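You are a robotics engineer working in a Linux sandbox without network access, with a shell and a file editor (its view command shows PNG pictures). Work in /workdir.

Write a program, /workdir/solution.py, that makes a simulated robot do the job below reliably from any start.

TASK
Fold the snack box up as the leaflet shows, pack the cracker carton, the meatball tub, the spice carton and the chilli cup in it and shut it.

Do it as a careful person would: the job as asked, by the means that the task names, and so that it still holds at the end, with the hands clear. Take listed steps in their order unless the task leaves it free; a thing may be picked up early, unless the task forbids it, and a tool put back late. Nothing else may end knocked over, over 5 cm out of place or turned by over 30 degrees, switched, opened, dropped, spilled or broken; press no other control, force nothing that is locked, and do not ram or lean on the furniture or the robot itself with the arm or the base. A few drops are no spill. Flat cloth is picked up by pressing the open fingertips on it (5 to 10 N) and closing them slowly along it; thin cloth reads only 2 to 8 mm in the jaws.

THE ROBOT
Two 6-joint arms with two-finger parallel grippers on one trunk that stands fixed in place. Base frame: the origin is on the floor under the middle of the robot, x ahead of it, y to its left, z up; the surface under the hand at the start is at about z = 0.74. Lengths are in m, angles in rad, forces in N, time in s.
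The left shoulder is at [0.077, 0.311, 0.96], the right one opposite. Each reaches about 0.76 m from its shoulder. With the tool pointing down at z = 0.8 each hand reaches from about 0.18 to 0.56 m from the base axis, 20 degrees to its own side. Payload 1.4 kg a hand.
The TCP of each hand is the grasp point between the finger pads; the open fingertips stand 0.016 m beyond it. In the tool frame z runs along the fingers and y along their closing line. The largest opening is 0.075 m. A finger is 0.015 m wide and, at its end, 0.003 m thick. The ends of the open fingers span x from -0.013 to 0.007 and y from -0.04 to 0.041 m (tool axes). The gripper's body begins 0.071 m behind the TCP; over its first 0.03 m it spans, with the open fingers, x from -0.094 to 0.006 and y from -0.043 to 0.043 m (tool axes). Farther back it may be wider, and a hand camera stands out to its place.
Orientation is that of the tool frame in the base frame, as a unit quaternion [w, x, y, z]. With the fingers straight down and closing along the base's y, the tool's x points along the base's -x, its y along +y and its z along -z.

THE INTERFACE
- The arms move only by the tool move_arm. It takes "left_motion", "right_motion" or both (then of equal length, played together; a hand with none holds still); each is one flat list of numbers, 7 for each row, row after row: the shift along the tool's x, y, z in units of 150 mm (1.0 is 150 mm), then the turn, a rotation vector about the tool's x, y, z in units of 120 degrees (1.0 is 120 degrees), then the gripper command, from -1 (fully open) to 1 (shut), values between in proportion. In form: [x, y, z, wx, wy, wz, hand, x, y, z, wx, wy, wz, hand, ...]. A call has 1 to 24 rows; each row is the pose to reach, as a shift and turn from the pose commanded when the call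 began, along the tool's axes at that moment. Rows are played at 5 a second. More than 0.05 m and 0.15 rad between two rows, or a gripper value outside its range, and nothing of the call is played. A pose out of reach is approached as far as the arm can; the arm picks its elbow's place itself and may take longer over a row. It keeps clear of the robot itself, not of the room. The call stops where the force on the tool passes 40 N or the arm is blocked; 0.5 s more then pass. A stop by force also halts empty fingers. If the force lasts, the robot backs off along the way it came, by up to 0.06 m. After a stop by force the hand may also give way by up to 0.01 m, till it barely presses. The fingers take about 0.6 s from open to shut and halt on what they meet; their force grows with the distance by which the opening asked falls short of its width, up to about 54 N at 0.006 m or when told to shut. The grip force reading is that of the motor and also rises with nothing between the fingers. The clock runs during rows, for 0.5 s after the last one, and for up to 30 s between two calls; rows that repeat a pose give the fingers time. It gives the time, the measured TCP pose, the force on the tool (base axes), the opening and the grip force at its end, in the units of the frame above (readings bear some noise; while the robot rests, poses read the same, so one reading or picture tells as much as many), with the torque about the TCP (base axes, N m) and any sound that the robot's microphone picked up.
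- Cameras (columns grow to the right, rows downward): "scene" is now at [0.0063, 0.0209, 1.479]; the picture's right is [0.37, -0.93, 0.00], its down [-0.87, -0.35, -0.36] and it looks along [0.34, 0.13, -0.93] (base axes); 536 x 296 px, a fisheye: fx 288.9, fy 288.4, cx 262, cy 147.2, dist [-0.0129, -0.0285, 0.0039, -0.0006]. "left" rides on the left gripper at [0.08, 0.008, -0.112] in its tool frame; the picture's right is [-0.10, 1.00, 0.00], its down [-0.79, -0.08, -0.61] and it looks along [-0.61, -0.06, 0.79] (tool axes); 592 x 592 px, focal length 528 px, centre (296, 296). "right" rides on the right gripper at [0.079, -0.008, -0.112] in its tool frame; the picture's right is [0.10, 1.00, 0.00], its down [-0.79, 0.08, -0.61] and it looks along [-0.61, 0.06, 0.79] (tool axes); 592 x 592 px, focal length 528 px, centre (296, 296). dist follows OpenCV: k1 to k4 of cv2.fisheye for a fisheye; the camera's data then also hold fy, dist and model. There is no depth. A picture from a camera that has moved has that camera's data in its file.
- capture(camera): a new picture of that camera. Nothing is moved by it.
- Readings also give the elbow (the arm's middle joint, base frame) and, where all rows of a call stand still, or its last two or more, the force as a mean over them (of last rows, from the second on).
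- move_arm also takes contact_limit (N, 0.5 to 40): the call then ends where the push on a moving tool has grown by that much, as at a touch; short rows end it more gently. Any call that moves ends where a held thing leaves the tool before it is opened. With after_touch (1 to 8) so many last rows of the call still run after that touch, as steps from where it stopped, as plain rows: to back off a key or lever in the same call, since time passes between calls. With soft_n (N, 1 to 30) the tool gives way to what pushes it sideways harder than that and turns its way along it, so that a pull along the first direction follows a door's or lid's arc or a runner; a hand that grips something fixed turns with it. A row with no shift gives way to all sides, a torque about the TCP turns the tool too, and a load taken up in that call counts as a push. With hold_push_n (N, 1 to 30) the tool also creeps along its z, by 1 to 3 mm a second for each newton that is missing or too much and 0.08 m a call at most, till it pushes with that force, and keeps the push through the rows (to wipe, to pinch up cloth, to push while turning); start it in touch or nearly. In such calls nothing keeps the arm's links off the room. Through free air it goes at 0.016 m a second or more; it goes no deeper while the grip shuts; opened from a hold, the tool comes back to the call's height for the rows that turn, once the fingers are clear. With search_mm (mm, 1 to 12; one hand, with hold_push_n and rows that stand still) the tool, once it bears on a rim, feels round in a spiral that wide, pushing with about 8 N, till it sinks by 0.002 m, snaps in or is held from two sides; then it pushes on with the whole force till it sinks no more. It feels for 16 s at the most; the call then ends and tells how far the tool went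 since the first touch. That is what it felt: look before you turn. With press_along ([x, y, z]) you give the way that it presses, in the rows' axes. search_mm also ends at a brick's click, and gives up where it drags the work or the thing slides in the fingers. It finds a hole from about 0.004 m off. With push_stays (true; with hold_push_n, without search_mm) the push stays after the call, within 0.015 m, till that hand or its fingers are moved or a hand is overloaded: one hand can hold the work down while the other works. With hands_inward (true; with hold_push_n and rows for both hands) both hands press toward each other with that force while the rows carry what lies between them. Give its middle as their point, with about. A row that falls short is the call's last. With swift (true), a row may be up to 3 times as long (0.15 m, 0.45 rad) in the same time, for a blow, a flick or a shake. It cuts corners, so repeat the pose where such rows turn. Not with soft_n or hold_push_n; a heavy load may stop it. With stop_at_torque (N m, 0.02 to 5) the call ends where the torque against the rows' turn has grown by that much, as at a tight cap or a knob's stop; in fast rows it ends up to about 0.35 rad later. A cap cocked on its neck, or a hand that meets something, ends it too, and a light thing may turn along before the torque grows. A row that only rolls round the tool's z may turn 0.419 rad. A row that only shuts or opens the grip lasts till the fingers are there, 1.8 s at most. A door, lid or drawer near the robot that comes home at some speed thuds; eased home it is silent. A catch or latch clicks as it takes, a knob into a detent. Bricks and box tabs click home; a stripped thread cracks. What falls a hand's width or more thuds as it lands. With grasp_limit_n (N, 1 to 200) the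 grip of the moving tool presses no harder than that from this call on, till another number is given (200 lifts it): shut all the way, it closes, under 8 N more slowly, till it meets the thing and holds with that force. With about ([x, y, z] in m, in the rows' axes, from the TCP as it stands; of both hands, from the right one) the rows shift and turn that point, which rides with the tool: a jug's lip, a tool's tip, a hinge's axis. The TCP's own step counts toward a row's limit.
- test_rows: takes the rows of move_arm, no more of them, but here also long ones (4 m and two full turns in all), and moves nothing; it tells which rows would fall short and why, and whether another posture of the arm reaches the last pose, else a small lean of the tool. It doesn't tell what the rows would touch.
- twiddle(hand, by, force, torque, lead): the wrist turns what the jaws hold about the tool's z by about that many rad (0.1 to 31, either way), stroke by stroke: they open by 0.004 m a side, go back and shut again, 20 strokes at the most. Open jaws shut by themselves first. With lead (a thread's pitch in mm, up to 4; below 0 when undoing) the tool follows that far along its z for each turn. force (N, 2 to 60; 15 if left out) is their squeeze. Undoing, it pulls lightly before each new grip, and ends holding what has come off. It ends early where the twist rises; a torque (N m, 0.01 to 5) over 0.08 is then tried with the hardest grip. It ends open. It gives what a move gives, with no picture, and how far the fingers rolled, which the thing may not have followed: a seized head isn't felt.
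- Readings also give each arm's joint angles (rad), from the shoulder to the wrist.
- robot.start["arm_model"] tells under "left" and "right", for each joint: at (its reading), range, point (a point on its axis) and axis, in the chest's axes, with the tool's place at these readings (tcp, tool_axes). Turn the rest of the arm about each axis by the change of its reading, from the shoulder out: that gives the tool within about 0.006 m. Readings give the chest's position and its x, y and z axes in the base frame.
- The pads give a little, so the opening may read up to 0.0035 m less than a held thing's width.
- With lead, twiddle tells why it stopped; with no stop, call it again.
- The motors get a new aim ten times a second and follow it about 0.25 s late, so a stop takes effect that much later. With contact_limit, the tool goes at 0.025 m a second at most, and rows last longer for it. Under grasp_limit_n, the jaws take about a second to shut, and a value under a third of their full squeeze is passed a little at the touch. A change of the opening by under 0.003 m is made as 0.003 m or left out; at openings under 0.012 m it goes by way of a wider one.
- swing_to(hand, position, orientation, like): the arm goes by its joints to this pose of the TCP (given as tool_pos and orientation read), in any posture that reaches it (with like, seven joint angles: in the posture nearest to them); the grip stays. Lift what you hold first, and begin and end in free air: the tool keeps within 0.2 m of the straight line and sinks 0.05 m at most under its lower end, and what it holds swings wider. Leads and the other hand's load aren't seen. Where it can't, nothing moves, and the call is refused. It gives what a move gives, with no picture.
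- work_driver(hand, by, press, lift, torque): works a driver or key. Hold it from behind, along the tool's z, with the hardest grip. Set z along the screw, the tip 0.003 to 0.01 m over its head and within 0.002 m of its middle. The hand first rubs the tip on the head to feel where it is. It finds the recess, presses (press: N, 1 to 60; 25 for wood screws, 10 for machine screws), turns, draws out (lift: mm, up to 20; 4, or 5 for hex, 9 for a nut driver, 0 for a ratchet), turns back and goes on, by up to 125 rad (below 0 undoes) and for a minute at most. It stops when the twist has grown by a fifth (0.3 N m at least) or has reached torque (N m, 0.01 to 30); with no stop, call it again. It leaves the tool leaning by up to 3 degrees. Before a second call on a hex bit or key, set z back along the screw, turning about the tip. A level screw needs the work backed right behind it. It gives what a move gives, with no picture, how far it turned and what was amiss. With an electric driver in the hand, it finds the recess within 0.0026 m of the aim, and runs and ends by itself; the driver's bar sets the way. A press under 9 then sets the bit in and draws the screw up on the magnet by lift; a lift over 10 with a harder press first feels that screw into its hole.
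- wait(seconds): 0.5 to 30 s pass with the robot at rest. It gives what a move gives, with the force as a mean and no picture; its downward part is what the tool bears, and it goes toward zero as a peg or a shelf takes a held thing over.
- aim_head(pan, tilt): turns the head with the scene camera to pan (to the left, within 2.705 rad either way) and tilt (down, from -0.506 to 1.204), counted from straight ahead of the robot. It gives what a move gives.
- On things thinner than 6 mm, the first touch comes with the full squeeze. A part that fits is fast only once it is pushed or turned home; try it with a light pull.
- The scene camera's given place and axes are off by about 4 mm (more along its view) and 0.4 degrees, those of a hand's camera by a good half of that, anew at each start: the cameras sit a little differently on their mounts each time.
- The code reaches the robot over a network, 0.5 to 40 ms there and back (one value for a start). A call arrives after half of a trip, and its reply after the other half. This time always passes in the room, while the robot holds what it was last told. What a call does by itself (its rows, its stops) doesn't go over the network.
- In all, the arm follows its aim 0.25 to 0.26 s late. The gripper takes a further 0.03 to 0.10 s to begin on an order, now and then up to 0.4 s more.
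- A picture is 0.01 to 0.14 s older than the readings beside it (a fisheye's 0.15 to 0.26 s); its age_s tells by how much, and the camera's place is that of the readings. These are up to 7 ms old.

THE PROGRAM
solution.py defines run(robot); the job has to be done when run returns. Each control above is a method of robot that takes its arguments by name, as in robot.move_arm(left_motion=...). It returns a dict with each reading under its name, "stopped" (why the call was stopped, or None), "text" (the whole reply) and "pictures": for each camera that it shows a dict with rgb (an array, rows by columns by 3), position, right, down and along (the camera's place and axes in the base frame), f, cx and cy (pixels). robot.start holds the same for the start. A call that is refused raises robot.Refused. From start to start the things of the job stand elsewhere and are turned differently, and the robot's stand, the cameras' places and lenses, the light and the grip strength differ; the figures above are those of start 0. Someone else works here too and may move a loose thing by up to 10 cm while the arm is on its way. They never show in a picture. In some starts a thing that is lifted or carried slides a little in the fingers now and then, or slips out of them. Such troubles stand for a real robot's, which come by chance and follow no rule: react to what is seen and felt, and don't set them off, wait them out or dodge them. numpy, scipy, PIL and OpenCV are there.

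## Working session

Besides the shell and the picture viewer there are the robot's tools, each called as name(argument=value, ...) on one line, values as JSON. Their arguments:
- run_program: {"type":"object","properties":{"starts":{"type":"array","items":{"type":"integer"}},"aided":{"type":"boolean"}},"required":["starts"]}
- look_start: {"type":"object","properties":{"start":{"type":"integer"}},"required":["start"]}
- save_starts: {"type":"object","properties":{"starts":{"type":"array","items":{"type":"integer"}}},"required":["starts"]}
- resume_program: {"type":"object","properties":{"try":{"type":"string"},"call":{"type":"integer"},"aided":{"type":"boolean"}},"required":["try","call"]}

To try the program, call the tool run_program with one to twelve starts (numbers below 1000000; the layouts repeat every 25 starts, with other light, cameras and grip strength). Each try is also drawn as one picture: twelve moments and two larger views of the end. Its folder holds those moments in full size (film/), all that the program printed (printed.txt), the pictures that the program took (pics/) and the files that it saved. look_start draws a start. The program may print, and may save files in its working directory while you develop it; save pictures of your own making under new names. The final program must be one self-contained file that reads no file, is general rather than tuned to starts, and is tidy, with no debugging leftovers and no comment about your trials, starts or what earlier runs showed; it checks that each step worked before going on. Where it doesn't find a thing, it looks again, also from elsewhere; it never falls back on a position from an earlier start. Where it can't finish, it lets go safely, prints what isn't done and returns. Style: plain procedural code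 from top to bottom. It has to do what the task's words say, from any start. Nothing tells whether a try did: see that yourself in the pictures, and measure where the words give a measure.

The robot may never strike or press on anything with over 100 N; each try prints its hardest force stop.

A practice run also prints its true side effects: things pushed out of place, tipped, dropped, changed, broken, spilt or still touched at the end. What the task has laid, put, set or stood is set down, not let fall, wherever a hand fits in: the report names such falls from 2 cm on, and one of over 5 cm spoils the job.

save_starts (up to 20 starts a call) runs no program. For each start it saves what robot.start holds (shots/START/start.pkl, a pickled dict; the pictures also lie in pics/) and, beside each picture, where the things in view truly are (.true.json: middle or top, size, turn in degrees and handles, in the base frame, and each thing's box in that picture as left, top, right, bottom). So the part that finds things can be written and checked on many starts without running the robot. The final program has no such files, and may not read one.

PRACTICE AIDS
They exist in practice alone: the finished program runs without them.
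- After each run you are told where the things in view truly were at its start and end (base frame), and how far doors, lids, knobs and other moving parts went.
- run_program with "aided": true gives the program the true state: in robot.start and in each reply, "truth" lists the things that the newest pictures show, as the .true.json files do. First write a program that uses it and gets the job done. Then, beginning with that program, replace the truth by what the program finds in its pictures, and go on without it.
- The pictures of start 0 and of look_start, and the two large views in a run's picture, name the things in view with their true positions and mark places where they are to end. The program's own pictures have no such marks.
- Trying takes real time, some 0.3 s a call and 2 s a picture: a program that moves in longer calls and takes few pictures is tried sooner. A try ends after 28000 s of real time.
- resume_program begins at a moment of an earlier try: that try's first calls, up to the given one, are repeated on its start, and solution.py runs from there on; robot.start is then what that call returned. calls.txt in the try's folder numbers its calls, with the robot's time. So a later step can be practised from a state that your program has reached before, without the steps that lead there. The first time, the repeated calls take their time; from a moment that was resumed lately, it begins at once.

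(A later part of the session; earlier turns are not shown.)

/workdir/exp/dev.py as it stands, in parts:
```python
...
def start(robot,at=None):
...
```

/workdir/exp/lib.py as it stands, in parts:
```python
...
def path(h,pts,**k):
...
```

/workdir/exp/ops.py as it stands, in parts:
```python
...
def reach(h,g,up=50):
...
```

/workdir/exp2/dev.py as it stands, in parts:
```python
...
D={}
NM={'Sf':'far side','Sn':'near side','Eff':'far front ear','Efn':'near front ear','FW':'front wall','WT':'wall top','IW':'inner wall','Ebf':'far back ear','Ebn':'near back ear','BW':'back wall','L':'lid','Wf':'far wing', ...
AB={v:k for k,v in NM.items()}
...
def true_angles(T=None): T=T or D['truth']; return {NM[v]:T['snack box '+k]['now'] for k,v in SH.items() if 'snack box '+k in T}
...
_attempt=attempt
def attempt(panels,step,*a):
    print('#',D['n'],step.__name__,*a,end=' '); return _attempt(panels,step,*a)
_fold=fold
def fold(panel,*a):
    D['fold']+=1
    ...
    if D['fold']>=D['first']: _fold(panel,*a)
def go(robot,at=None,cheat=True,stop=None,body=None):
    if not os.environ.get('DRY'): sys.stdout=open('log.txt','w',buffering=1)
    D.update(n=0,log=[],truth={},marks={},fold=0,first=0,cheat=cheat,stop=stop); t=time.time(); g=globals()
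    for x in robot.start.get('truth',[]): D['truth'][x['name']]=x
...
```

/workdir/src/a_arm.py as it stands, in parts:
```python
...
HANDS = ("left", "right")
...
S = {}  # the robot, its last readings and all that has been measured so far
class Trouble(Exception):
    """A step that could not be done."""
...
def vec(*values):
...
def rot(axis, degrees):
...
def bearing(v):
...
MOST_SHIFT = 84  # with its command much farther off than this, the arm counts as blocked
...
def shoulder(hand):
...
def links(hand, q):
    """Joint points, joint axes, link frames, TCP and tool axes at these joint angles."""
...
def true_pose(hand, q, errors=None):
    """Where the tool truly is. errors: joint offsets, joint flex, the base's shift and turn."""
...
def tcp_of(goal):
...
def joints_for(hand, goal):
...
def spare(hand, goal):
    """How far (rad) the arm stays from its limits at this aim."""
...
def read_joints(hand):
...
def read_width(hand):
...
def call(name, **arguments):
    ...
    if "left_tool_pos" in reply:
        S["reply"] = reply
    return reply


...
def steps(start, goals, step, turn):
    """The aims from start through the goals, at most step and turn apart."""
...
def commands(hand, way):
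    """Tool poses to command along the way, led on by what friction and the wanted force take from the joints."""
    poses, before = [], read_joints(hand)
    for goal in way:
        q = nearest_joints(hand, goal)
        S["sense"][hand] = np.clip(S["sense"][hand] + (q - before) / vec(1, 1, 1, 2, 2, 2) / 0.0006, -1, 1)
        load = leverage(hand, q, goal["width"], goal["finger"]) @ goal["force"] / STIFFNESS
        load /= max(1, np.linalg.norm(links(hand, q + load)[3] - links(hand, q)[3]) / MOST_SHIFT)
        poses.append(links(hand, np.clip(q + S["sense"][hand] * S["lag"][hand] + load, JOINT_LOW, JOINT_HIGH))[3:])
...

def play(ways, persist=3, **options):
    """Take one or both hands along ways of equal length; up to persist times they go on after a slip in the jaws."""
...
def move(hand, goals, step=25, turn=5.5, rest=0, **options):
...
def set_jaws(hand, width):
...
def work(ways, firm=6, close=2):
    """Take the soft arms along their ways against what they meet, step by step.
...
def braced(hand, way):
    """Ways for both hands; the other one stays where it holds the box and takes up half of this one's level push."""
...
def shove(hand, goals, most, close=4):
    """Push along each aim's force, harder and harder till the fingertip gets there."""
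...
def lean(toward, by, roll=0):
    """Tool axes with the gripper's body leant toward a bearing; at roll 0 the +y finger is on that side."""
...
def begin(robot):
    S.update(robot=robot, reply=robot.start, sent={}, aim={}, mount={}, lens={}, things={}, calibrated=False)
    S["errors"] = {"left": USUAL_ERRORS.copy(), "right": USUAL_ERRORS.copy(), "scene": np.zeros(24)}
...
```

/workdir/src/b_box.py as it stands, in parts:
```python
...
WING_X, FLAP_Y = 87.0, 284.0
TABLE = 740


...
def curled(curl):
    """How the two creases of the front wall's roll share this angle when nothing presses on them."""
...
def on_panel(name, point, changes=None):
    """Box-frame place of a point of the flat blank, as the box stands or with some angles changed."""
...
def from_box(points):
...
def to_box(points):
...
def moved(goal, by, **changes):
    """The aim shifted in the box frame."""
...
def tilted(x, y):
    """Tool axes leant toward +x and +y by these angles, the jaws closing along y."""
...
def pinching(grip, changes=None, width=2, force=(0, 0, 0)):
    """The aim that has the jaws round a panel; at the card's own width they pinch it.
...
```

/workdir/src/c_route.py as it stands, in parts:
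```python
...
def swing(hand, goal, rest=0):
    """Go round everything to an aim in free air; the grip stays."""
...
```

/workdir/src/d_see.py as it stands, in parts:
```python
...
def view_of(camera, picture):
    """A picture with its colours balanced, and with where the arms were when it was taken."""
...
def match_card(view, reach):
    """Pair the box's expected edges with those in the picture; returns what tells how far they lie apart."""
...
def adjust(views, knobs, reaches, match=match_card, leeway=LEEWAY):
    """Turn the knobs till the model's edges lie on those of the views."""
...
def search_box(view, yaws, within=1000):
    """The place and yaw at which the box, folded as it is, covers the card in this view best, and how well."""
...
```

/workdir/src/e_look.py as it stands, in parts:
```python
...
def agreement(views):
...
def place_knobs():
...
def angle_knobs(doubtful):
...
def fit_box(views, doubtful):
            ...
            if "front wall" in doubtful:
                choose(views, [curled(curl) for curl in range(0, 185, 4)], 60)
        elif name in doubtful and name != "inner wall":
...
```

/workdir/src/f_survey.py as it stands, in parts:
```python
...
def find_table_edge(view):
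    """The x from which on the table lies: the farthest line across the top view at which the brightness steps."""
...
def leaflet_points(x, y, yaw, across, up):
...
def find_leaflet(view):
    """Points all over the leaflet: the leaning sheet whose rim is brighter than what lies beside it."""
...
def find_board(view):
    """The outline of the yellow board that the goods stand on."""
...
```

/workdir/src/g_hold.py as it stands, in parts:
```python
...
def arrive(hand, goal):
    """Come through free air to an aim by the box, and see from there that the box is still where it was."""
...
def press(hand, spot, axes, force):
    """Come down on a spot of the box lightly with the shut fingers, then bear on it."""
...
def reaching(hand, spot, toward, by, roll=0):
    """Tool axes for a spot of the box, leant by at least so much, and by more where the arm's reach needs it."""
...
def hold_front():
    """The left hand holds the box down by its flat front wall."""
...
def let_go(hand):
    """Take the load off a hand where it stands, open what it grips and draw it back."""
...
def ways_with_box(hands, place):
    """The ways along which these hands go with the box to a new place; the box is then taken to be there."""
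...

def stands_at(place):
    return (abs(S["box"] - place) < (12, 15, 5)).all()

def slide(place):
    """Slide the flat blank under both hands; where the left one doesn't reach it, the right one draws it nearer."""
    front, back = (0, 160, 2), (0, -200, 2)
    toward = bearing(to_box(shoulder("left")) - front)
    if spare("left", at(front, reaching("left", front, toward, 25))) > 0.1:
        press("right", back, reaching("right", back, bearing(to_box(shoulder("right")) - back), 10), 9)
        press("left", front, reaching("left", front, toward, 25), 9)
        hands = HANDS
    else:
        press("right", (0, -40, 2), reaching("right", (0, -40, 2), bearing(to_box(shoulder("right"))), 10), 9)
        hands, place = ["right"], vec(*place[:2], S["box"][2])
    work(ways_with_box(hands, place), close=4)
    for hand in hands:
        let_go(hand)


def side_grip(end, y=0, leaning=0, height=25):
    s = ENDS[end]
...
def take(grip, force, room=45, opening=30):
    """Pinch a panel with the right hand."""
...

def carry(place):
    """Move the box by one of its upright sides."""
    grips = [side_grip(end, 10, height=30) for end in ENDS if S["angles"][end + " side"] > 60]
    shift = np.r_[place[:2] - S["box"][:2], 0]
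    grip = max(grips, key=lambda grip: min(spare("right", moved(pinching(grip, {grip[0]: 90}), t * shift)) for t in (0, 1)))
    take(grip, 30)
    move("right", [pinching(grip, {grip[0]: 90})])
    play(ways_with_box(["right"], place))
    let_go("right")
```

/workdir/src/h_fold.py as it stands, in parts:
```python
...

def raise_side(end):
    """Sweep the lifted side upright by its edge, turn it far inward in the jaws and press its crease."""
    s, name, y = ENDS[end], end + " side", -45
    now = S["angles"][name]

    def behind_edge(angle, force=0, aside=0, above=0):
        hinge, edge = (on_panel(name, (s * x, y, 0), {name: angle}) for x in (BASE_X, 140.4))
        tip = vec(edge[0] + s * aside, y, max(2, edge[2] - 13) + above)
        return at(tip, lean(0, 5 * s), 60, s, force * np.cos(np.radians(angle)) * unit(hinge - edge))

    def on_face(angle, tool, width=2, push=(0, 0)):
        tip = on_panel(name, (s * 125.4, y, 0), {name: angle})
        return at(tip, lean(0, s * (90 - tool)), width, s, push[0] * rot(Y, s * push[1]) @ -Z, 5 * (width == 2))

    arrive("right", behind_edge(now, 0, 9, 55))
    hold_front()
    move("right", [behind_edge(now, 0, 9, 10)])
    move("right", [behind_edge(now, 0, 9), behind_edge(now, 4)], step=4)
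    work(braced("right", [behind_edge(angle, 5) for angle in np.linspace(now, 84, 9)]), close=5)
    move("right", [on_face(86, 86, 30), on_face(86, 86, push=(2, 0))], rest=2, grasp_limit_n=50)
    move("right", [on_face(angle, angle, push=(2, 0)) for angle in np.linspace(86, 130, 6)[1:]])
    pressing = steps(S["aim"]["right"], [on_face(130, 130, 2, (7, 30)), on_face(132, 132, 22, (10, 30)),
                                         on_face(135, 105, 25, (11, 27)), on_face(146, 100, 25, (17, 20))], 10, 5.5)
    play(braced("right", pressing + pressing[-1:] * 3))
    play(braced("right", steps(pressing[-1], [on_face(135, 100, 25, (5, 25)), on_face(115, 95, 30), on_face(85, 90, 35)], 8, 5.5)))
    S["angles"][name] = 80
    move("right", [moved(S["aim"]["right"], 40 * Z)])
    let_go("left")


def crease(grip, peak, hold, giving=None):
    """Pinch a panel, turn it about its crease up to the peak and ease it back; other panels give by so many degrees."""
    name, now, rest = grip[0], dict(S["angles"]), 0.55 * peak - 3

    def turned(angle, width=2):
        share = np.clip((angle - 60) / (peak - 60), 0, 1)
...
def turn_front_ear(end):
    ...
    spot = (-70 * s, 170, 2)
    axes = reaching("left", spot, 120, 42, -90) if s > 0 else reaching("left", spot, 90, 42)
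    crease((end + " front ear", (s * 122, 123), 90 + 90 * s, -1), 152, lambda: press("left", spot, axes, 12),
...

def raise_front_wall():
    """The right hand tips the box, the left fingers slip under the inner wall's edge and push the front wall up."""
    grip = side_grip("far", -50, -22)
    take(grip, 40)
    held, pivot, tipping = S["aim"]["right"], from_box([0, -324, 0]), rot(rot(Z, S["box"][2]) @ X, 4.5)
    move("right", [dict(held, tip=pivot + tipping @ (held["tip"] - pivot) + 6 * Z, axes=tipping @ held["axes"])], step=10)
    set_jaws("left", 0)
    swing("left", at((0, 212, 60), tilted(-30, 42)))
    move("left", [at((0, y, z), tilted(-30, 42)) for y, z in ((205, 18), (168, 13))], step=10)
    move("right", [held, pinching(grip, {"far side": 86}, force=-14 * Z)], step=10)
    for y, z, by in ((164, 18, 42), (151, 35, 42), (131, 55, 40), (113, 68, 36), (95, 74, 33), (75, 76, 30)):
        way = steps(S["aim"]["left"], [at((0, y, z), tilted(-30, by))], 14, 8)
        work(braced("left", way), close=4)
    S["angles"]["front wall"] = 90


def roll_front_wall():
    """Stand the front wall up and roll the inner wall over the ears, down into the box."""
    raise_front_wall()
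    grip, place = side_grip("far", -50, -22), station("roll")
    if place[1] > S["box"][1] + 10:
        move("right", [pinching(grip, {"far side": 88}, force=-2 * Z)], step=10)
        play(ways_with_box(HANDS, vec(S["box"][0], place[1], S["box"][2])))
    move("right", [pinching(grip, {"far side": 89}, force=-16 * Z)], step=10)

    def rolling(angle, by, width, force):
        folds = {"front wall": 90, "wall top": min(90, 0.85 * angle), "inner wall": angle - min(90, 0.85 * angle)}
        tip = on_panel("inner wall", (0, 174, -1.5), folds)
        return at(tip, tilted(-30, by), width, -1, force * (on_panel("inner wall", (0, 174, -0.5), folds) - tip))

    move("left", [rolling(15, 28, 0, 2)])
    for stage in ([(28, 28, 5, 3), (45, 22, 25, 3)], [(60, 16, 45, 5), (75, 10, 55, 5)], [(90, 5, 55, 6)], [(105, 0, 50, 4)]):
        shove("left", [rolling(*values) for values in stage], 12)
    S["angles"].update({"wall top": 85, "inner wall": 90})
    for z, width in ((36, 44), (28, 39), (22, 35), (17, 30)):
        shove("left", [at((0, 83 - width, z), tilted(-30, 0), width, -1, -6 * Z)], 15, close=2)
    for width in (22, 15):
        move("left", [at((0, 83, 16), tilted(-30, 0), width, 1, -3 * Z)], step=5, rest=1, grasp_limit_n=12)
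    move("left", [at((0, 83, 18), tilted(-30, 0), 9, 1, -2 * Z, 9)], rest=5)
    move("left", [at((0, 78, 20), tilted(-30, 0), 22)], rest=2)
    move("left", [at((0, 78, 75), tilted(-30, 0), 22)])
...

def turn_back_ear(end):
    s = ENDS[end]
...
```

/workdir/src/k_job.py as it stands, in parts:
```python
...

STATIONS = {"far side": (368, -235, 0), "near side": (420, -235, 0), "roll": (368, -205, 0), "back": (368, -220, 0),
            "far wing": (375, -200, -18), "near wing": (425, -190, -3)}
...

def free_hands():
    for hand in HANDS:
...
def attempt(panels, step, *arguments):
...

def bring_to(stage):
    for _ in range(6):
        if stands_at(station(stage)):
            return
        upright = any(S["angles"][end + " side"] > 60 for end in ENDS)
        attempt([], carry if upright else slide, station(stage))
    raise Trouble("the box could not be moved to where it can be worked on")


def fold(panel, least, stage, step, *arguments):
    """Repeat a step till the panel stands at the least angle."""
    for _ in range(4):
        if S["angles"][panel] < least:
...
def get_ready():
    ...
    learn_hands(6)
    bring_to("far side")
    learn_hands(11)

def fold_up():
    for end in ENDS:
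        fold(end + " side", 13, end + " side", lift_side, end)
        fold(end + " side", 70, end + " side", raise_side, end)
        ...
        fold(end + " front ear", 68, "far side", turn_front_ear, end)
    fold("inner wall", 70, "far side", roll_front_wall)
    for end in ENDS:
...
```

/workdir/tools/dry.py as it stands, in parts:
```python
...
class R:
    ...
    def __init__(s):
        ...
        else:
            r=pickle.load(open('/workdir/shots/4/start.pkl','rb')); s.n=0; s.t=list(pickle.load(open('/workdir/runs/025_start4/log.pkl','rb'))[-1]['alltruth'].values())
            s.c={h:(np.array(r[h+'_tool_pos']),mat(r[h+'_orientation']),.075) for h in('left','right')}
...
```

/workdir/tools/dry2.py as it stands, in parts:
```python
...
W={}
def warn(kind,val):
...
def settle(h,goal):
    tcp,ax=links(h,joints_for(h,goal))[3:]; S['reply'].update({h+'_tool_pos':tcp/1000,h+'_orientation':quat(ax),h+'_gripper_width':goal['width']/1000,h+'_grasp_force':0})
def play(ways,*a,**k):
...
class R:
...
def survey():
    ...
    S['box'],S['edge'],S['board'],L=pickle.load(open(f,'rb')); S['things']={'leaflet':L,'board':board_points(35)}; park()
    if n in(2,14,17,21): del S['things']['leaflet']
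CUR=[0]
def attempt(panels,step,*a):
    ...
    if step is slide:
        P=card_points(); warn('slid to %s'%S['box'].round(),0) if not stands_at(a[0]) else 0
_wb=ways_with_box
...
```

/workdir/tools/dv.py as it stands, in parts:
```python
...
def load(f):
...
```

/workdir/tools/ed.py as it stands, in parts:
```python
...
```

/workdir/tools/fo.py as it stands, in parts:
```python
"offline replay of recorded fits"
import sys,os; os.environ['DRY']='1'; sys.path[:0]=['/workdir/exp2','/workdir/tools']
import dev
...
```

```bash
cd /workdir && grep -n ', 1)\|, 1\]\|ones(len\|2 \* Z\|2 \* turns\|> 1)\|- 1)\| 2\] = 1\|, 2)' src/*.py | cut -c1-190
```

```text
src/a_arm.py:99:    sway = np.arcsin(np.clip(local[1, 2], -1, 1))
src/a_arm.py:103:    elbow = np.pi - np.arccos(np.clip((upper**2 + fore**2 - far**2) / (2 * upper * fore), -1, 1)) + np.arctan2(60, 245)
src/a_arm.py:104:    lift = np.arctan2(out, up) - np.arccos(np.clip((upper**2 + far**2 - fore**2) / (2 * upper * far), -1, 1))
src/a_arm.py:106:    roll = np.arctan2(rest[2, 1], rest[1, 1])
src/a_arm.py:243:        S["sense"][hand] = np.clip(S["sense"][hand] + (q - before) / vec(1, 1, 1, 2, 2, 2) / 0.0006, -1, 1)
src/a_arm.py:267:                grip = np.clip(1 - 2 * (goal["width"] - goal["squeeze"]) / OPEN, -1, 1)
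src/a_arm.py:274:            recover({hand: goal for hand, (_, _, goal) in rows[min(last, len(rows) - 1)].items()})
src/a_arm.py:276:                return play({hand: way[places[min(last, len(rows) - 1)]:] for hand, way in ways.items()}, persist - 1, **options)
src/b_box.py:18:        "base": (None, (0, 0), (0, 1), mirrored([(BASE_X, BASE_Y), (BASE_X, -BASE_Y)])),
src/b_box.py:19:        "front wall": ("base", (0, BASE_Y), (0, 1), mirrored([(92.9, WALL_Y), (92.9, BASE_Y)])),
src/b_box.py:20:        "wall top": ("front wall", (0, WALL_Y), (0, 1), mirrored([(88.5, TOP_Y), (88.9, WALL_Y)])),
src/b_box.py:21:        "inner wall": ("wall top", (0, TOP_Y), (0, 1), mirrored(
src/b_box.py:31:                (" front ear", end + " side", (0, EAR_Y), (0, 1),
src/b_box.py:65:        fold, pivot = rot(np.cross([*out, 0], Z), angles[name]), vec(*crease, 1)
src/b_box.py:99:    along = -unit(vec(np.tan(np.radians(x)), np.tan(np.radians(y)), 1))
src/b_box.py:115:    return at(turn @ vec(*point, 1) + shift, turn @ facing(heading(pointing), upper * Z), width, 0, force, 4 * (width == 2))
src/c_route.py:30:        rim = np.linspace(outline, np.roll(outline, 1, 0), 16).reshape(-1, 2)
src/c_route.py:32:        points.append(np.c_[flat, np.ones(len(flat))] @ turn.T + shift)
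src/c_route.py:56:    count = 1 + int(np.linalg.norm((last - first) * vec(1.4, 1.4, 1.2, 1, 1, 1)) / size)
src/d_see.py:15:    cast = np.log(coarse[coarse[:, 1] > 40] / coarse[coarse[:, 1] > 40, 1:2])
src/d_see.py:49:    flat = ray[..., :2] / np.maximum(ray[..., 2:], 1)
src/d_see.py:52:        flat = unit(flat) * angle * np.polyval([*lens["dist"][::-1], 1], angle**2)
src/d_see.py:58:    return cv2.remap(image, pixels[..., 0], pixels[..., 1], cv2.INTER_LINEAR)
src/d_see.py:73:                cv2.fillConvexPoly(clear, cv2.convexHull(np.int32(project(view, rims).reshape(-1, 2).clip(-5000, 5000))), 0)
src/d_see.py:138:    far = (1 + np.sign(start[..., 2] - 1) - start[..., 2]) / (rays[..., 2] + 1e-9)
src/d_see.py:148:    flat = RIM + 2 * Z * (local[:, 2:] > 1)
src/d_see.py:154:    thick = abs(((project(view, points + 2 * turns[:, :, 2]) - pixels) * normals).sum(1))
src/d_see.py:156:    inner, outer = (first_hit(panels, eye, points + s * inward)[0] for s in (-1, 1))
src/d_see.py:161:    flat[line & fluted, 2] = 1
src/d_see.py:173:    warm, busy = (np.mean([sample(view[image], spots + aside * normals[:, None, ::-1] * [1, -1]) for aside in (-2, 0, 2)], axis=0)
src/d_see.py:180:    offset = offsets[4:-4][best] + 0.25 * np.clip((before - after) / np.minimum(before - 2 * peak + after, -1e-3), -2, 2)
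src/d_see.py:244:            corners = placed(panels, [number] * len(outline), np.c_[outline, np.ones(len(outline))])
src/e_look.py:23:        sight = axes @ turn @ unit(vec(0, -0.2, 1))
src/e_look.py:72:    seeming, (place, axes) = search_box(view, S["box"][2] + np.arange(-8, 9, 2), 60)[0], camera_pose(view)
src/e_look.py:93:            adjust(views, knobs, (3, 2))
src/e_look.py:162:    targets = [from_box(on_panel(name, [*np.mean(PANELS[name][3], axis=0), 1])) for name in ["base", *doubtful]]
src/f_survey.py:35:    places = np.mgrid[480:840:5, -540:160:6, 0:1].reshape(3, -1, 1).transpose(1, 2, 0)
src/f_survey.py:36:    for yaw in range(-36, 37, 2):
src/f_survey.py:52:    _, labels, sizes, _ = cv2.connectedComponentsWithStats(cv2.morphologyEx(yellow, cv2.MORPH_OPEN, np.ones((2, 2))))
src/g_hold.py:38:    press("left", (0, 95, 2), reaching("left", (0, 95, 2), 115, 32), 14)
src/g_hold.py:83:    front, back = (0, 160, 2), (0, -200, 2)
src/g_hold.py:90:        press("right", (0, -40, 2), reaching("right", (0, -40, 2), bearing(to_box(shoulder("right"))), 10), 9)
src/g_hold.py:121:    grip = max(grips, key=lambda grip: min(spare("right", moved(pinching(grip, {grip[0]: 90}), t * shift)) for t in (0, 1)))
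src/h_fold.py:16:    move("right", [hooked((s * 145, y, 1), -4, 66, s), hooked((s * 145, y, 0), -4, 66, s, 3)], step=4)
src/h_fold.py:33:    for tilt, down in ((12, 8), (25, 2), (40, 2), (48, 2)):
src/h_fold.py:34:        move("right", [hooked(inner + tilt / 12 * Z, tilt, 43, -s, down, 43)], turn=4)
src/h_fold.py:78:        share = np.clip((angle - 60) / (peak - 60), 0, 1)
src/h_fold.py:107:        tip = vec(*spot, 1) + (deep - 6) * opening + (first + last) / 2 * closing + back * away
src/h_fold.py:123:    spot = (-70 * s, 170, 2)
src/h_fold.py:150:        move("right", [pinching(grip, {"far side": 88}, force=-2 * Z)], step=10)
src/h_fold.py:159:    move("left", [rolling(15, 28, 0, 2)])
src/h_fold.py:167:    move("left", [at((0, 83, 18), tilted(-30, 0), 9, 1, -2 * Z, 9)], rest=5)
src/h_fold.py:184:    crease((end + " back ear", (s * 122, -121), 90 + 90 * s, 1), 150, hold_wall_top)
src/h_fold.py:195:    held, pivot, axis = S["aim"]["right"], from_box([0, -BASE_Y, 1]), rot(Z, S["box"][2]) @ X
src/h_fold.py:208:    grip, wall, lid = ("flap", (0, -308), 34, 1), S["angles"]["back wall"], S["angles"]["lid"]
src/h_fold.py:225:    crease((end + " wing", (s * 116, -248), 90 if s > 0 else 62, 1), 112, hold_wall)
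src/h_fold.py:234:    crease(("flap", (0, -308), 54, 1), 118, lambda: hold_wall_top(10, 50, 16), {"lid": -10, "back wall": -13})
src/k_job.py:14:    return vec(x, min(y, S["board"][:, 1].min() - (232 if "side" in stage else 115)), yaw)
src/k_job.py:65:            if (abs(S["box"] - was) < (2.5, 2.5, 1)).all():
```

```bash
cd /workdir && cat > tmp/e1.py <<'EOF'
import sys; sys.path.insert(0,'/workdir/tools')
from ed import *
sub('b_box.py',("TABLE = 740\n","TABLE, CARD = 740, 3\n"),("vec(*crease, 1)","vec(*crease, CARD / 2)"),("vec(*point, 1) + shift","vec(*point, CARD / 2) + shift"))
sub('d_see.py',("far = (1 + np.sign(start[..., 2] - 1) - start[..., 2])","far = (CARD * (start[..., 2] > CARD / 2) - start[..., 2])"),
("RIM + 2 * Z * (local[:, 2:] > 1)","RIM + CARD * Z * (local[:, 2:] > CARD / 2)"),("points + 2 * turns[:, :, 2]","points + CARD * turns[:, :, 2]"),
("flat[line & fluted, 2] = 1","flat[line & fluted, 2] = CARD / 2"))
sub('h_fold.py',("vec(*spot, 1)","vec(*spot, CARD / 2)"))
EOF
python3 tmp/e1.py; cat > tmp/t5.py <<'EOF'
import sys; sys.path[:0]=['/workdir/tools']
from fo import *
for card in (2,3):
    dev.CARD=card
    for f in sys.argv[1:]:
        views,doubtful,T=load_fit('/workdir/runs/'+f+'.pkl'); to_truth(T); A=true_angles(T)
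        adjust(views,place_knobs()+[(S['errors']['right'],14,S['errors']['right'][14],1)],(10,6,4)); ag=agreement(views)
        r=np.concatenate([match_card(v,4)() for v in views[1:]])
        adjust(views,place_knobs()+angle_knobs(['inner wall','far side','near side']),(8,6,4,3))
        print(card,f,ag,'rms %.2f'%np.sqrt(np.mean(r**2)),{AB[n]:round(S['angles'][n]-A[n],1) for n in A if abs(S['angles'][n]-A[n])>1.5})
EOF
python3 tmp/t5.py 091_start22/fit{601,698,802} 091_start23/fit{345,455} 091_start4/fit358
```

```text
2 091_start22/fit601 346.0 rms 0.95 {}
2 091_start22/fit698 768.0 rms 1.04 {'Efn': np.float64(2.1), 'WT': np.float64(5.2), 'IW': np.float64(-6.2)}
2 091_start22/fit802 955.0 rms 1.06 {'WT': np.float64(-4.5), 'IW': np.float64(4.2)}
2 091_start23/fit345 423.0 rms 0.80 {}
2 091_start23/fit455 704.5 rms 0.91 {}
2 091_start4/fit358 381.5 rms 0.85 {'IW': np.float64(1.6)}
3 091_start22/fit601 339.5 rms 1.06 {}
3 091_start22/fit698 785.0 rms 1.06 {'WT': np.float64(6.9), 'IW': np.float64(-8.7)}
3 091_start22/fit802 958.5 rms 1.03 {'WT': np.float64(-2.1), 'IW': np.float64(1.8)}
3 091_start23/fit345 421.5 rms 0.85 {}
3 091_start23/fit455 696.0 rms 0.88 {'WT': np.float64(2.5), 'IW': np.float64(-2.6)}
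3 091_start4/fit358 380.5 rms 0.85 {'IW': np.float64(1.8)}
```

```bash
cd /workdir && cat > tmp/e1.py <<'EOF'
import sys; sys.path.insert(0,'/workdir/tools')
from ed import *
sub('e_look.py',("for curl in range(0, 185, 4)]",'for curl in range(0, 185 if S["angles"]["front wall"] > 70 else 125, 4)]'))
sub('a_arm.py',('''    poses, before = [], read_joints(hand)
''','''    poses, before = [], read_joints(hand)
    most = MOST_SHIFT - np.clip(np.linalg.norm(true_pose(hand, before)[0] - tcp_of(S["aim"][hand])) - 5, 0, 30)
'''),("[3]) / MOST_SHIFT)","[3]) / most)"),
('''        S["reply"] = reply
    return reply''','''        S["reply"] = reply
        S["clicks"] += "".join(re.findall(r"heard:.*", reply["text"])).count("click")
    return reply'''),("things={}, calibrated=False)","things={}, calibrated=False, clicks=0)"))
between('h_fold.py','def raise_side(','def crease(','''def raise_side(end):
    """Sweep the lifted side up by its edge, turn it far inward in the jaws and press its crease."""
    s, name, y = ENDS[end], end + " side", -40
    now, aslant = S["angles"][name], 78 + 4 * s
    deep = min(19, 49 * np.sin(np.radians(now)) - 2)

    def behind_edge(angle, width, push=0.0):
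        axes = lean(0, s * (90 - aslant))
        tip = on_panel(name, (s * 140.4, y, 0), {name: angle}) + deep * axes[:, 2]
        return at(tip, axes, width, s, push * vec(-s, 0, 0.15), 5 * (width == 2))

    def on_face(angle, tool, width=2, push=(0, 0)):
        tip = on_panel(name, (s * (140.4 - deep), y, 0), {name: angle})
        return at(tip, lean(0, s * (90 - tool)), width, s, push[0] * rot(Y, s * push[1]) @ -Z, 5 * (width == 2))

    arrive("right", moved(behind_edge(now, 45), (9 * s, 0, 55)))
    hold_front()
    move("right", [moved(behind_edge(now, 45), (9 * s, 0, 12))], grasp_limit_n=50)
    move("right", [moved(behind_edge(now, 45), 8 * s * X), behind_edge(now, 45, 1.5)], step=4)
    sweep = [behind_edge(*values) for values in np.linspace((now, 45, 2.2), (max(now, 66), 22, 3), 12)]
    closing = [behind_edge(aslant, width, 2.5) for width in (15, 8, 2, 2, 2, 2, 2)]
    play(braced("right", sweep + closing))
    if not 0.8 < read_width("right") < 4:
        raise Trouble("the jaws did not catch the " + name)
    move("right", [on_face(angle, angle, push=(2, 0)) for angle in np.linspace(aslant, 130, 7)])
    pressing = steps(S["aim"]["right"], [on_face(130, 130, 2, (7, 30)), on_face(132, 132, 27, (10, 30)), on_face(135, 105, 30, (11, 27)),
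                                         on_face(140, 80, 30, (14, 20)), on_face(152, 76, 30, (22, 15))], 10, 5.5)
    play(braced("right", pressing + pressing[-1:] * 3))
    play(braced("right", steps(pressing[-1], [on_face(135, 80, 30, (5, 25)), on_face(115, 85, 30), on_face(85, 90, 35)], 8, 5.5)))
    S["angles"][name] = 85
    move("right", [moved(S["aim"]["right"], 40 * Z)])
    let_go("left")


''')
between('h_fold.py','def raise_front_wall(','def turn_back_ear(','''def raise_front_wall():
    """The right hand tips the box, the left fingers slip under the inner wall's edge and push the front wall up."""
    grip = side_grip("far", -50, -22)
    take(grip, 40)
    held, pivot, tipping = S["aim"]["right"], from_box([0, -324, 0]), rot(rot(Z, S["box"][2]) @ X, 5)
    move("right", [dict(held, tip=pivot + tipping @ (held["tip"] - pivot) + 6 * Z, axes=tipping @ held["axes"])], step=10)
    set_jaws("left", 0)
    swing("left", at((0, 212, 60), tilted(-30, 42)))
    move("left", [at((0, 205, 20), tilted(-30, 42))], step=10)
    move("left", [at((0, 166, 12), tilted(-30, 42))], step=5)
    move("right", [held, pinching(grip, {"far side": 84}, force=-14 * Z)], step=10)

    def on_arc(angle, radius, by, inward):
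        out, up = rot(X, angle) @ Y, rot(X, angle) @ Z
        return at(BASE_Y * Y + radius * out, tilted(-30, by), force=2 * up - inward * out)

    arc = ((8, 88, 42, 0.8), (26, 84, 42, 0.8), (47, 78, 40, 0.6), (65, 75, 36, 0.3), (80, 74, 33, 0), (98, 75, 30, 0))
    play(braced("left", steps(S["aim"]["left"], [on_arc(*values) for values in arc], 7, 5.5)))
    shove("left", [on_arc(*arc[-1])], 4)
    move("left", [dict(on_arc(angle, 75, by, 0), force=0 * Z) for angle, by in ((80, 33), (60, 42), (45, 42))], step=10)
    move("left", [at((0, 175, 65), tilted(-30, 42))])
    S["angles"].update({"front wall": 48, **curled(15)})
    let_go("right")


def roll_front_wall():
    """Stand the front wall up and roll the inner wall over the ears, down into the box."""
    grip, now = side_grip("far", -50, -22), S["angles"]

    def rolling(wall, curl, off=0):
        slope = wall + curl
        folds = {"front wall": wall, "wall top": min(90, 0.85 * curl), "inner wall": curl - min(90, 0.85 * curl)}
        tip, inside = (on_panel("inner wall", (0, 174, z - off), folds) for z in (-1, 0))
        by, width, force = (np.interp(slope, (60, 105, 118, 135, 150, 165, 180, 195), values) for values in (
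            (42, 28, 28, 22, 16, 10, 5, 0), (0, 0, 5, 25, 45, 55, 55, 50), (1, 2, 3, 3, 5, 5, 6, 4)))
        return at(tip, tilted(-30, by), width, -1, (off == 0) * force * (inside - tip))

    wall, curl = now["front wall"], min(105, now["wall top"] + now["inner wall"])
    take(grip, 40)
    move("right", [pinching(grip, {"far side": 84}, force=-14 * Z)], step=10)
    arrive("left", rolling(wall, curl, 40))
    move("left", [rolling(wall, curl, 5)], step=10)
    shove("left", [rolling(angle, curl) for angle in np.linspace(wall, 90, 6)], 5)
    move("right", [pinching(grip, {"far side": 89}, force=-16 * Z)], step=10)
    for angle in np.linspace(curl, 105, 7)[1:]:
        shove("left", [rolling(90, angle)], 9)
    S["angles"].update({"front wall": 90, **curled(180)})
    for z, width in ((36, 44), (28, 39), (22, 35), (17, 30)):
        shove("left", [at((0, 83 - width, z), tilted(-30, 0), width, -1, -5 * Z)], 10, close=2)
    for width in (22, 15):
        move("left", [at((0, 83, 16), tilted(-30, 0), width, 1, -3 * Z)], step=5, rest=1, grasp_limit_n=12)
    move("left", [at((0, 83, 18), tilted(-30, 0), 9, 1, -2 * Z, 9)], rest=5)
    move("left", [at((0, 78, 20), tilted(-30, 0), 22)], rest=2)
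    move("left", [at((0, 78, 75), tilted(-30, 0), 22)])
    press_wall_home()
    let_go("right")


def press_wall_home():
    """Press on the rolled wall's top, which sends its tabs into their slots."""
    set_jaws("left", 0)
    for force in (2, 5, 8, 12, 16):
        move("left", [at((0, 75, 53), tilted(-20, 10), force=-force * Z)], step=6)
    let_go("left")


''')
between('g_hold.py','def stands_at(','def side_grip(','''def slide(place):
    """Slide the flat blank under both hands; where the left one doesn't reach it, the right one draws it nearer."""
    front, back = (0, 160, 2), (0, -200, 2)
    toward = bearing(to_box(shoulder("left")) - front)
    if spare("left", at(front, reaching("left", front, toward, 25))) > 0.1:
        press("right", back, reaching("right", back, bearing(to_box(shoulder("right")) - back), 10), 9)
        press("left", front, reaching("left", front, toward, 25), 7)
        hands = HANDS
    else:
        press("right", (0, -40, 2), reaching("right", (0, -40, 2), bearing(to_box(shoulder("right"))), 10), 9)
        hands, place = ["right"], vec(*place[:2], S["box"][2])
    work(ways_with_box(hands, place + 0.08 * (place - S["box"])), close=4)
    for hand in hands:
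        let_go(hand)


''')
between('g_hold.py','def carry(',None,'''def carry(place):
    """Move the box by the upright side that is the easier to reach."""
    shift = np.r_[place[:2] - S["box"][:2], 0]
    grips = [side_grip(end, 10, height=30) for end in ENDS if S["angles"][end + " side"] > 60]
    grip = max(grips, key=lambda grip: min(spare("right", moved(pinching(grip), t * shift)) for t in (0, 1)))
    take(grip, 30)
    play(ways_with_box(["right"], place))
    let_go("right")
''')
between('k_job.py','STATIONS =','def free_hands(','''# For each stage of the work: where the box is to stand, how far from there it may be, and how far it reaches toward the board.
STATIONS = {"near side": ((420, -235, 0), (14, 20, 8), 232), "far side": ((368, -235, 0), (12, 15, 5), 232),
            "roll": ((368, -205, 0), (12, 10, 5), 125), "back": ((368, -220, 0), (12, 15, 5), 115),
            "far wing": ((375, -200, -18), (12, 15, 5), 115), "near wing": ((425, -190, -3), (12, 15, 5), 115)}


def station(stage):
    """Where the box is to stand for a stage of the work: in the hands' reach, on the table and clear of the board."""
    (x, y, yaw), _, extent = STATIONS[stage]
    if stage == "near side":
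        x = max(x, S["edge"] + 170)
    return vec(x, min(y, S["board"][:, 1].min() - extent), yaw)


''')
sub('k_job.py',("if stands_at(station(stage)):",'if (abs(S["box"] - station(stage)) < STATIONS[stage][1]).all():'),
('''    bring_to("far side")
    learn''','''    bring_to("near side")
    learn'''),
('''    for end in ENDS:
        fold(end + " side", 13,''','''    for end in ("near", "far"):
        fold(end + " side", 13,'''),
('''    fold("inner wall", 70, "far side", roll_front_wall)''','''    fold("front wall", 30, "far side", raise_front_wall)
    fold("inner wall", 70, "roll", roll_front_wall)'''))
sub('exp2/dev.py',('''def attempt(panels,step,*a):
    print('#',D['n'],step.__name__,*a,end=' '); return''','''def attempt(panels,step,*a):
    key=(step.__name__,str(a)); D['tries'][key]=D['tries'].get(key,0)+1
    if step.__name__ not in('carry','slide') and D['tries'][key]>D['most']: raise Trouble('dev: too many tries of %s'%(key,))
    print('#',D['n'],step.__name__,*[np.round(x) if isinstance(x,np.ndarray) else x for x in a],end=' '); return'''),
("def go(robot,at=None,cheat=True,stop=None,body=None):","def go(robot,at=None,cheat=True,stop=None,body=None,most=2):"),
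("cheat=cheat,stop=stop)","cheat=cheat,stop=stop,tries={},most=most)"))
sub('tools/dry2.py',("warn('slid to %s'%S['box'].round(),0) if not stands_at(a[0]) else 0","warn('slid to %s'%S['box'].round(),0) if (abs(S['box']-a[0])>(20,20,8)).any() else 0"),
("S['reply'].update({h+'_tool_pos'","S['reply'].update({h+'_tool_pos'"))
EOF
python3 tmp/e1.py; time python3 tools/dry2.py "[4,18,23]" 2>&1 | cut -c1-200
```

```text
slide:83>press:24 | left things | 4:-6
slide:83>press:25 | left things | 4:-6
slide:88 | card to things | 4:1
slide:88>work:322 | left things | 4:-6
lift_side:36 | right limit j4 | 4:0 18:1 23:1
lift_side:37 | right limit j4 | 4:-0 18:1 23:1
carry:119 | card to things | 4:2
turn_front_ear:129>crease:86><lambda>:129>press:24 | left things | 4:-7 18:-13 23:-13
turn_front_ear:129>crease:86><lambda>:129>press:25 | left things | 4:-7 18:-13 23:-13
turn_front_ear:129>crease:92>let_go:59 | left things | 4:-7 18:-13 23:-13
turn_front_ear:129>crease:92>let_go:63 | left things | 4:-4 18:-7 23:-7
lift_side:34 | right limit j4 | 18:1 23:2
raise_side:67 | right limit j4 | 18:1
real	0m45.718s
user	0m45.772s
sys	0m0.071s
```

```bash
cd /workdir && cat > tools/feas.py <<'EOF'
"feas.py 'step(args)' 'angles' xs ys yaws : kinematic/guard warnings over box poses"
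import sys; A_=sys.argv; sys.argv=['x','[]']; exec(open('/workdir/tools/dry2.py').read())
g['swing']=lambda h,goal,rest=0:(S['aim'].update({h:goal}),S['sent'].update({h:links(h,joints_for(h,goal))[3:]}),settle(h,goal))
st=pickle.load(open('/workdir/shots/4/start.pkl','rb')); st['text']=''
for code in A_[1].split(';'):
  print('==',code)
  for x in eval(A_[3]):
    for y in eval(A_[4]):
      for yaw in eval(A_[5]):
        S.clear(); W.clear(); D.update(n=0,log=[],truth={}); begin(R(st)); S['things']={}; S['box']=vec(x,y,yaw); S['angles']=dict.fromkeys(CREASES,0.); S['angles'].update({NM[k]:v for k,v in eval('dict(%s)'%A_[2]).items()})
        for h in HANDS: g['swing'](h,PARKED[h])
        try: exec(code,g)
        except Trouble as e: warn('TROUBLE '+str(e),0)
        o={}
        for (w,k),v in W.items(): o[k]=min(o.get(k,(1e9,)),(round(v),w.split('>')[0].split(':')[-1]))
        if o: print(x,y,yaw,'|',', '.join('%s %d@%s'%(k.replace('limit ',''),*v) for k,v in o.items()))
EOF
python3 tools/feas.py "lift_side('near');raise_side('near')" "Sn=21" "(380,395,410,440,470)" "(-200,-250,-300)" "(0,)"; python3 tools/feas.py "lift_side('far');raise_side('far')" "Sf=21" "(355,380,395,410)" "(-220,-300)" "(0,)"; python3 - <<'EOF'
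import pickle,glob,numpy as np
for f in sorted(glob.glob('/workdir/tmp/lay*.pkl')):
    b,e,B,L=pickle.load(open(f,'rb')); print(f[-9:],b.round(),e,L[0,:2].round(),L[-41,:2].round())
EOF
```

```text
== lift_side('near')
410 -300 0 | right j4 0@36
440 -200 0 | right j4 1@36
440 -250 0 | right j4 1@36
440 -300 0 | right j4 1@36
470 -200 0 | right j4 1@34
470 -250 0 | right j4 1@34
470 -300 0 | right j4 1@34
== raise_side('near')
380 -200 0 | right body -5@60
380 -250 0 | right body -5@60
380 -300 0 | right body -4@60
395 -200 0 | right body 10@60
395 -250 0 | right body 10@60
395 -300 0 | right body 11@60
440 -200 0 | right j4 1@67
440 -250 0 | right j4 1@67
440 -300 0 | right j4 1@67
470 -200 0 | right j4 1@67
470 -250 0 | right j4 1@67
470 -300 0 | right j4 1@67
== lift_side('far')
== raise_side('far')
/lay0.pkl [ 381. -231.  -24.] 201 [ 660. -599.] [ 690. -181.]
lay10.pkl [ 429. -168.   -6.] 291 [ 717. -389.] [673.  29.]
lay18.pkl [ 489. -231.  -12.] 288 [ 636. -556.] [ 694. -140.]
lay23.pkl [ 417. -285.    0.] 249 [ 681. -502.] [739. -86.]
/lay4.pkl [ 396. -192.    0.] 0 [ 536. -463.] [624. -53.]
```

```bash
cd /workdir && python3 - <<'EOF'
import json,glob,numpy as np
for n in range(25):
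    T={}
    for f in glob.glob(f'shots/{n}/pics/*.true.json'):
        d=json.load(open(f)); d=d if isinstance(d,list) else d.get('things',d)
        for t in d: T[t['name']]=t
    if n==0: print([k for k in T if 'snack' not in k]); print([T[k] for k in T if 'leaf' in k])
    b=T['snack box']; L=[T[k] for k in T if 'leaf' in k]; B=T.get('goods board')
    print(n,np.round(np.array(b['centre'][:2])*1000),round((b['yaw'])%360-180),'board',B and (np.round(np.array(B['centre'][:2])*1000),B['yaw']),'leaf',[(np.round(np.array(l['centre'][:2])*1000),l['yaw']) for l in L])
EOF
```

```text
['cracker carton', 'meatball tub', 'spice carton', 'chilli cup', 'goods board']
[]
0 [ 380. -217.] -23 board (array([437., 133.]), 27.0) leaf []
1 [ 396. -327.] 5 board (array([494., 110.]), 101.0) leaf []
2 [458. -87.] 12 board (array([497., 321.]), -153.0) leaf []
3 [ 348. -163.] 3 board (array([486., 178.]), -99.0) leaf []
4 [ 392. -187.] 0 board (array([426., 173.]), 144.0) leaf []
5 [ 527. -183.] -29 board None leaf []
6 [338. -75.] 20 board (array([447., 265.]), 5.0) leaf []
7 [ 420. -213.] 9 board (array([538., 188.]), 98.0) leaf []
8 [ 458. -253.] 10 board (array([529., 123.]), 70.0) leaf []
9 [ 341. -143.] 15 board (array([464., 249.]), 178.0) leaf []
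10 [ 435. -170.] -5 board None leaf []
11 [ 398. -169.] -4 board (array([483., 171.]), -114.0) leaf []
12 [ 384. -107.] -3 board None leaf []
13 [ 393. -144.] 26 board None leaf []
14 [461. -65.] 14 board (array([482., 217.]), 76.0) leaf []
15 [ 413. -307.] -23 board None leaf []
16 [ 370. -137.] -7 board (array([449., 182.]), -83.0) leaf []
17 [ 393. -135.] -20 board (array([467., 209.]), 150.0) leaf []
18 [ 496. -228.] -13 board None leaf []
19 [ 282. -237.] -16 board None leaf [(array([ 668., -288.]), -81.0)]
20 [ 371. -254.] 3 board None leaf []
21 [ 438. -221.] -11 board None leaf []
22 [ 485. -117.] -13 board None leaf []
23 [ 412. -288.] -1 board (array([468.,  81.]), 2.0) leaf []
24 [ 420. -139.] 12 board (array([430., 192.]), 93.0) leaf []
```

```bash
cd /workdir && cat > tmp/t6.py <<'EOF'
import sys,os; os.environ['DRY']='1'; sys.path[:0]=['/workdir/exp2']
from dev import *
class R:
    class Refused(Exception): pass
    def __init__(s,st): s.start=st
    def __getattr__(s,a): return lambda **k:{'text':''}
for n in range(25):
    f=f'/workdir/tmp/lay{n}.pkl'
    if not os.path.exists(f):
        S.clear(); st=pickle.load(open(f'/workdir/shots/{n}/start.pkl','rb')); D.update(n=0,log=[],truth={}); begin(R(st)); S['angles']=dict.fromkeys(CREASES,0.); S['box']=vec(400,-200,0)
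        v=view_of('scene',st['pictures']['scene']); pickle.dump((search_box(v,range(-180,180,3))[0],find_table_edge(v),find_board(v),find_leaflet(v)),open(f,'wb'))
    b,e,B,L=pickle.load(open(f,'rb')); print(n,b.round(),'edge',e,'board',B[:,1].min().round(),'leaf',L[0,:2].round(),L[-41,:2].round())
EOF
python3 tmp/t6.py; python3 tools/feas.py "turn_front_ear('far');turn_front_ear('near')" "Sn=86,Sf=86" "(368,385,400,415)" "(-220,-300)" "(0,)"; python3 tools/feas.py "raise_front_wall()" "Sn=86,Sf=86,Eff=76,Efn=76" "(368,385,400,415)" "(-220,-300)" "(0,)";  python3 tools/feas.py "roll_front_wall()" "Sn=86,Sf=86,Eff=76,Efn=76,FW=48,WT=10,IW=4" "(350,368,385,400)" "(-170,-200,-220,-240)" "(0,)"
```

```text
0 [ 381. -231.  -24.] edge 201 board -45.0 leaf [ 660. -599.] [ 690. -181.]
1 [ 393. -330.    6.] edge 0 board 6.0 leaf [ 536. -505.] [624. -95.]
2 [462. -87.  12.] edge 249 board 156.0 leaf [ 436. -415.] [524.  -5.]
3 [ 348. -162.    3.] edge 195 board 79.0 leaf [ 545. -377.] [575.  41.]
4 [ 396. -192.    0.] edge 0 board 2.0 leaf [ 536. -463.] [624. -53.]
5 [ 534. -183.  -30.] edge 294 board 89.0 leaf [ 676. -394.] [734.  22.]
6 [345. -78.  21.] edge 201 board 113.0 leaf [ 570. -348.] [570.  72.]
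7 [ 423. -216.    9.] edge 249 board 89.0 leaf [ 615. -413.] [645.   5.]
8 [ 459. -261.    9.] edge 297 board -12.0 leaf [ 730. -539.] [ 760. -121.]
9 [ 333. -141.   15.] edge 0 board 109.0 leaf [ 526. -325.] [614.  85.]
10 [ 429. -168.   -6.] edge 291 board 118.0 leaf [ 717. -389.] [673.  29.]
11 [ 405. -177.   -6.] edge 0 board 33.0 leaf [ 547. -472.] [663. -68.]
12 [ 393. -108.   -3.] edge 201 board 140.0 leaf [ 575. -353.] [545.  65.]
13 [ 390. -144.   27.] edge 240 board 68.0 leaf [ 625. -389.] [655.  29.]
14 [462. -66.  15.] edge 249 board 101.0 leaf [601. -58.] [379. 298.]
15 [ 414. -318.  -24.] edge 198 board -71.0 leaf [ 668. -527.] [ 712. -109.]
16 [ 372. -141.   -6.] edge 270 board 87.0 leaf [ 737. -407.] [693.  11.]
17 [ 387. -132.  -21.] edge 258 board 47.0 leaf [ 662. -674.] [ 908. -334.]
18 [ 489. -231.  -12.] edge 288 board -7.0 leaf [ 636. -556.] [ 694. -140.]
19 [ 273. -234.  -15.] edge 0 board -9.0 leaf [ 588. -492.] [602. -72.]
20 [ 369. -264.    3.] edge 0 board -48.0 leaf [ 611. -490.] [669. -74.]
21 [ 444. -219.  -12.] edge 306 board 4.0 leaf [ 632. -360.] [398. -12.]
22 [ 483. -117.  -12.] edge 246 board 107.0 leaf [ 620. -335.] [650.  83.]
23 [ 417. -285.    0.] edge 249 board -63.0 leaf [ 681. -502.] [739. -86.]
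24 [ 426. -147.   12.] edge 246 board 103.0 leaf [ 747. -311.] [703. 107.]
== turn_front_ear('far')
== turn_front_ear('near')
== raise_front_wall()
== roll_front_wall()
400 -240 0 | left j3 0@178
```

```bash
cd /workdir && cat > tmp/e1.py <<'EOF'
import sys; sys.path.insert(0,'/workdir/tools')
from ed import *
sub('h_fold.py',('''    now, aslant = S["angles"][name], 78 + 4 * s
''','''    now, aslant = S["angles"][name], 82
'''),('reaching("left", spot, 120, 42, -90) if s > 0 else reaching("left", spot, 90, 42)','reaching("left", spot, 120, 34, -90) if s > 0 else reaching("left", spot, 90, 34)'))
between('k_job.py','# For each stage','def free_hands(','''# For each stage of the work: between which places (x, y, yaw) the box is to stand, and how far it then reaches toward the board.
STATIONS = {"near side": ((380, -255, -4), (405, -215, 8), 225), "far side": ((355, -255, -6), (402, -215, 6), 225),
            "roll": ((355, -215, -5), (390, -185, 5), 118), "back": ((355, -235, -5), (390, -195, 5), 105),
            "far wing": ((363, -215, -23), (387, -185, -13), 105), "near wing": ((413, -205, -8), (437, -175, 2), 105)}


def station(stage):
    """The limits of the box's place at a stage of the work: in the hands' reach, on the table, clear of board and leaflet."""
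    low, high = np.array(STATIONS[stage][:2], float)
    high[1] = min(high[1], S["board"][:, 1].min() - STATIONS[stage][2])
    low[1] = min(low[1], high[1] - 25)
    if stage == "near side":
        low[0] = max(low[0], S["edge"] + 162)
        high[0] = low[0] + np.clip(S["things"]["leaflet"][:, 0].min() - 146 - low[0], 16, 28)
    return low, high


''')
between('k_job.py','def bring_to(','def fold(','''def bring_to(stage):
    low, high = station(stage)
    for tries in range(7):
        leeway = max(0, tries - 2) * vec(2, 3, 1)
        if (S["box"] > low - leeway).all() and (S["box"] < high + leeway).all():
            return
        upright = any(S["angles"][end + " side"] > 60 for end in ENDS)
        attempt([], carry if upright else slide, (low + high) / 2)
    raise Trouble("the box could not be moved to where it can be worked on")


''')
sub('tools/dry2.py',("if n in(2,14,17,21): del S['things']['leaflet']","if n in(2,14,17,21): S['things']['leaflet']=leaflet_points(max(560,S['edge']+390),-180,0,*np.mgrid[-0.5:0.51:0.025,0:1.01:0.025].reshape(2,-1))"))
EOF
python3 tmp/e1.py; python3 tools/feas.py "turn_front_ear('far');turn_front_ear('near')" "Sn=86,Sf=86" "(355,402)" "(-215,-255,-320)" "(-6,6)"; python3 tools/feas.py "lift_side('near');raise_side('near')" "Sn=21" "(380,)" "(-215,-320)" "(-4,8)"; STOP=turn_back_ear python3 tools/dry2.py "[4,9,21,23]" 2>&1 | cut -c1-200
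```

```text
== turn_front_ear('far')
355 -215 -6 | right j6 0@129
355 -215 6 | left body -6@129
355 -255 6 | left body -3@129
355 -320 6 | left body -3@129
== turn_front_ear('near')
402 -320 -6 | left j3 0@129
== lift_side('near')
380 -215 -4 | right body 5@21
380 -320 -4 | right body 8@21
== raise_side('near')
380 -215 -4 | right body 0@60
380 -320 -4 | right body 1@60
slide:83>press:24 | left things | 4:-6
slide:83>press:25 | left things | 4:-6
slide:88 | card to things | 4:12 9:1
slide:88>work:322 | left things | 4:-6
carry:119 | card to things | 4:15
slide:83>press:24 | left body | 9:-11
slide:83>press:25 | left body | 9:-11
slide:88>work:322 | left body | 9:-11
raise_side:60 | right things | 9:3
raise_side:61 | right things | 9:-2
raise_side:64 | right things | 9:3
lift_side:34 | right limit j4 | 21:1 23:2
lift_side:36 | right limit j4 | 21:1 23:1
lift_side:37 | right limit j4 | 21:1 23:0
raise_side:67 | right limit j4 | 21:1
turn_front_ear:129>crease:86><lambda>:129>press:24 | left things | 21:2 23:1
turn_front_ear:129>crease:86><lambda>:129>press:25 | left things | 21:2 23:1
turn_front_ear:129>crease:92>let_go:59 | left things | 21:1 23:1
```

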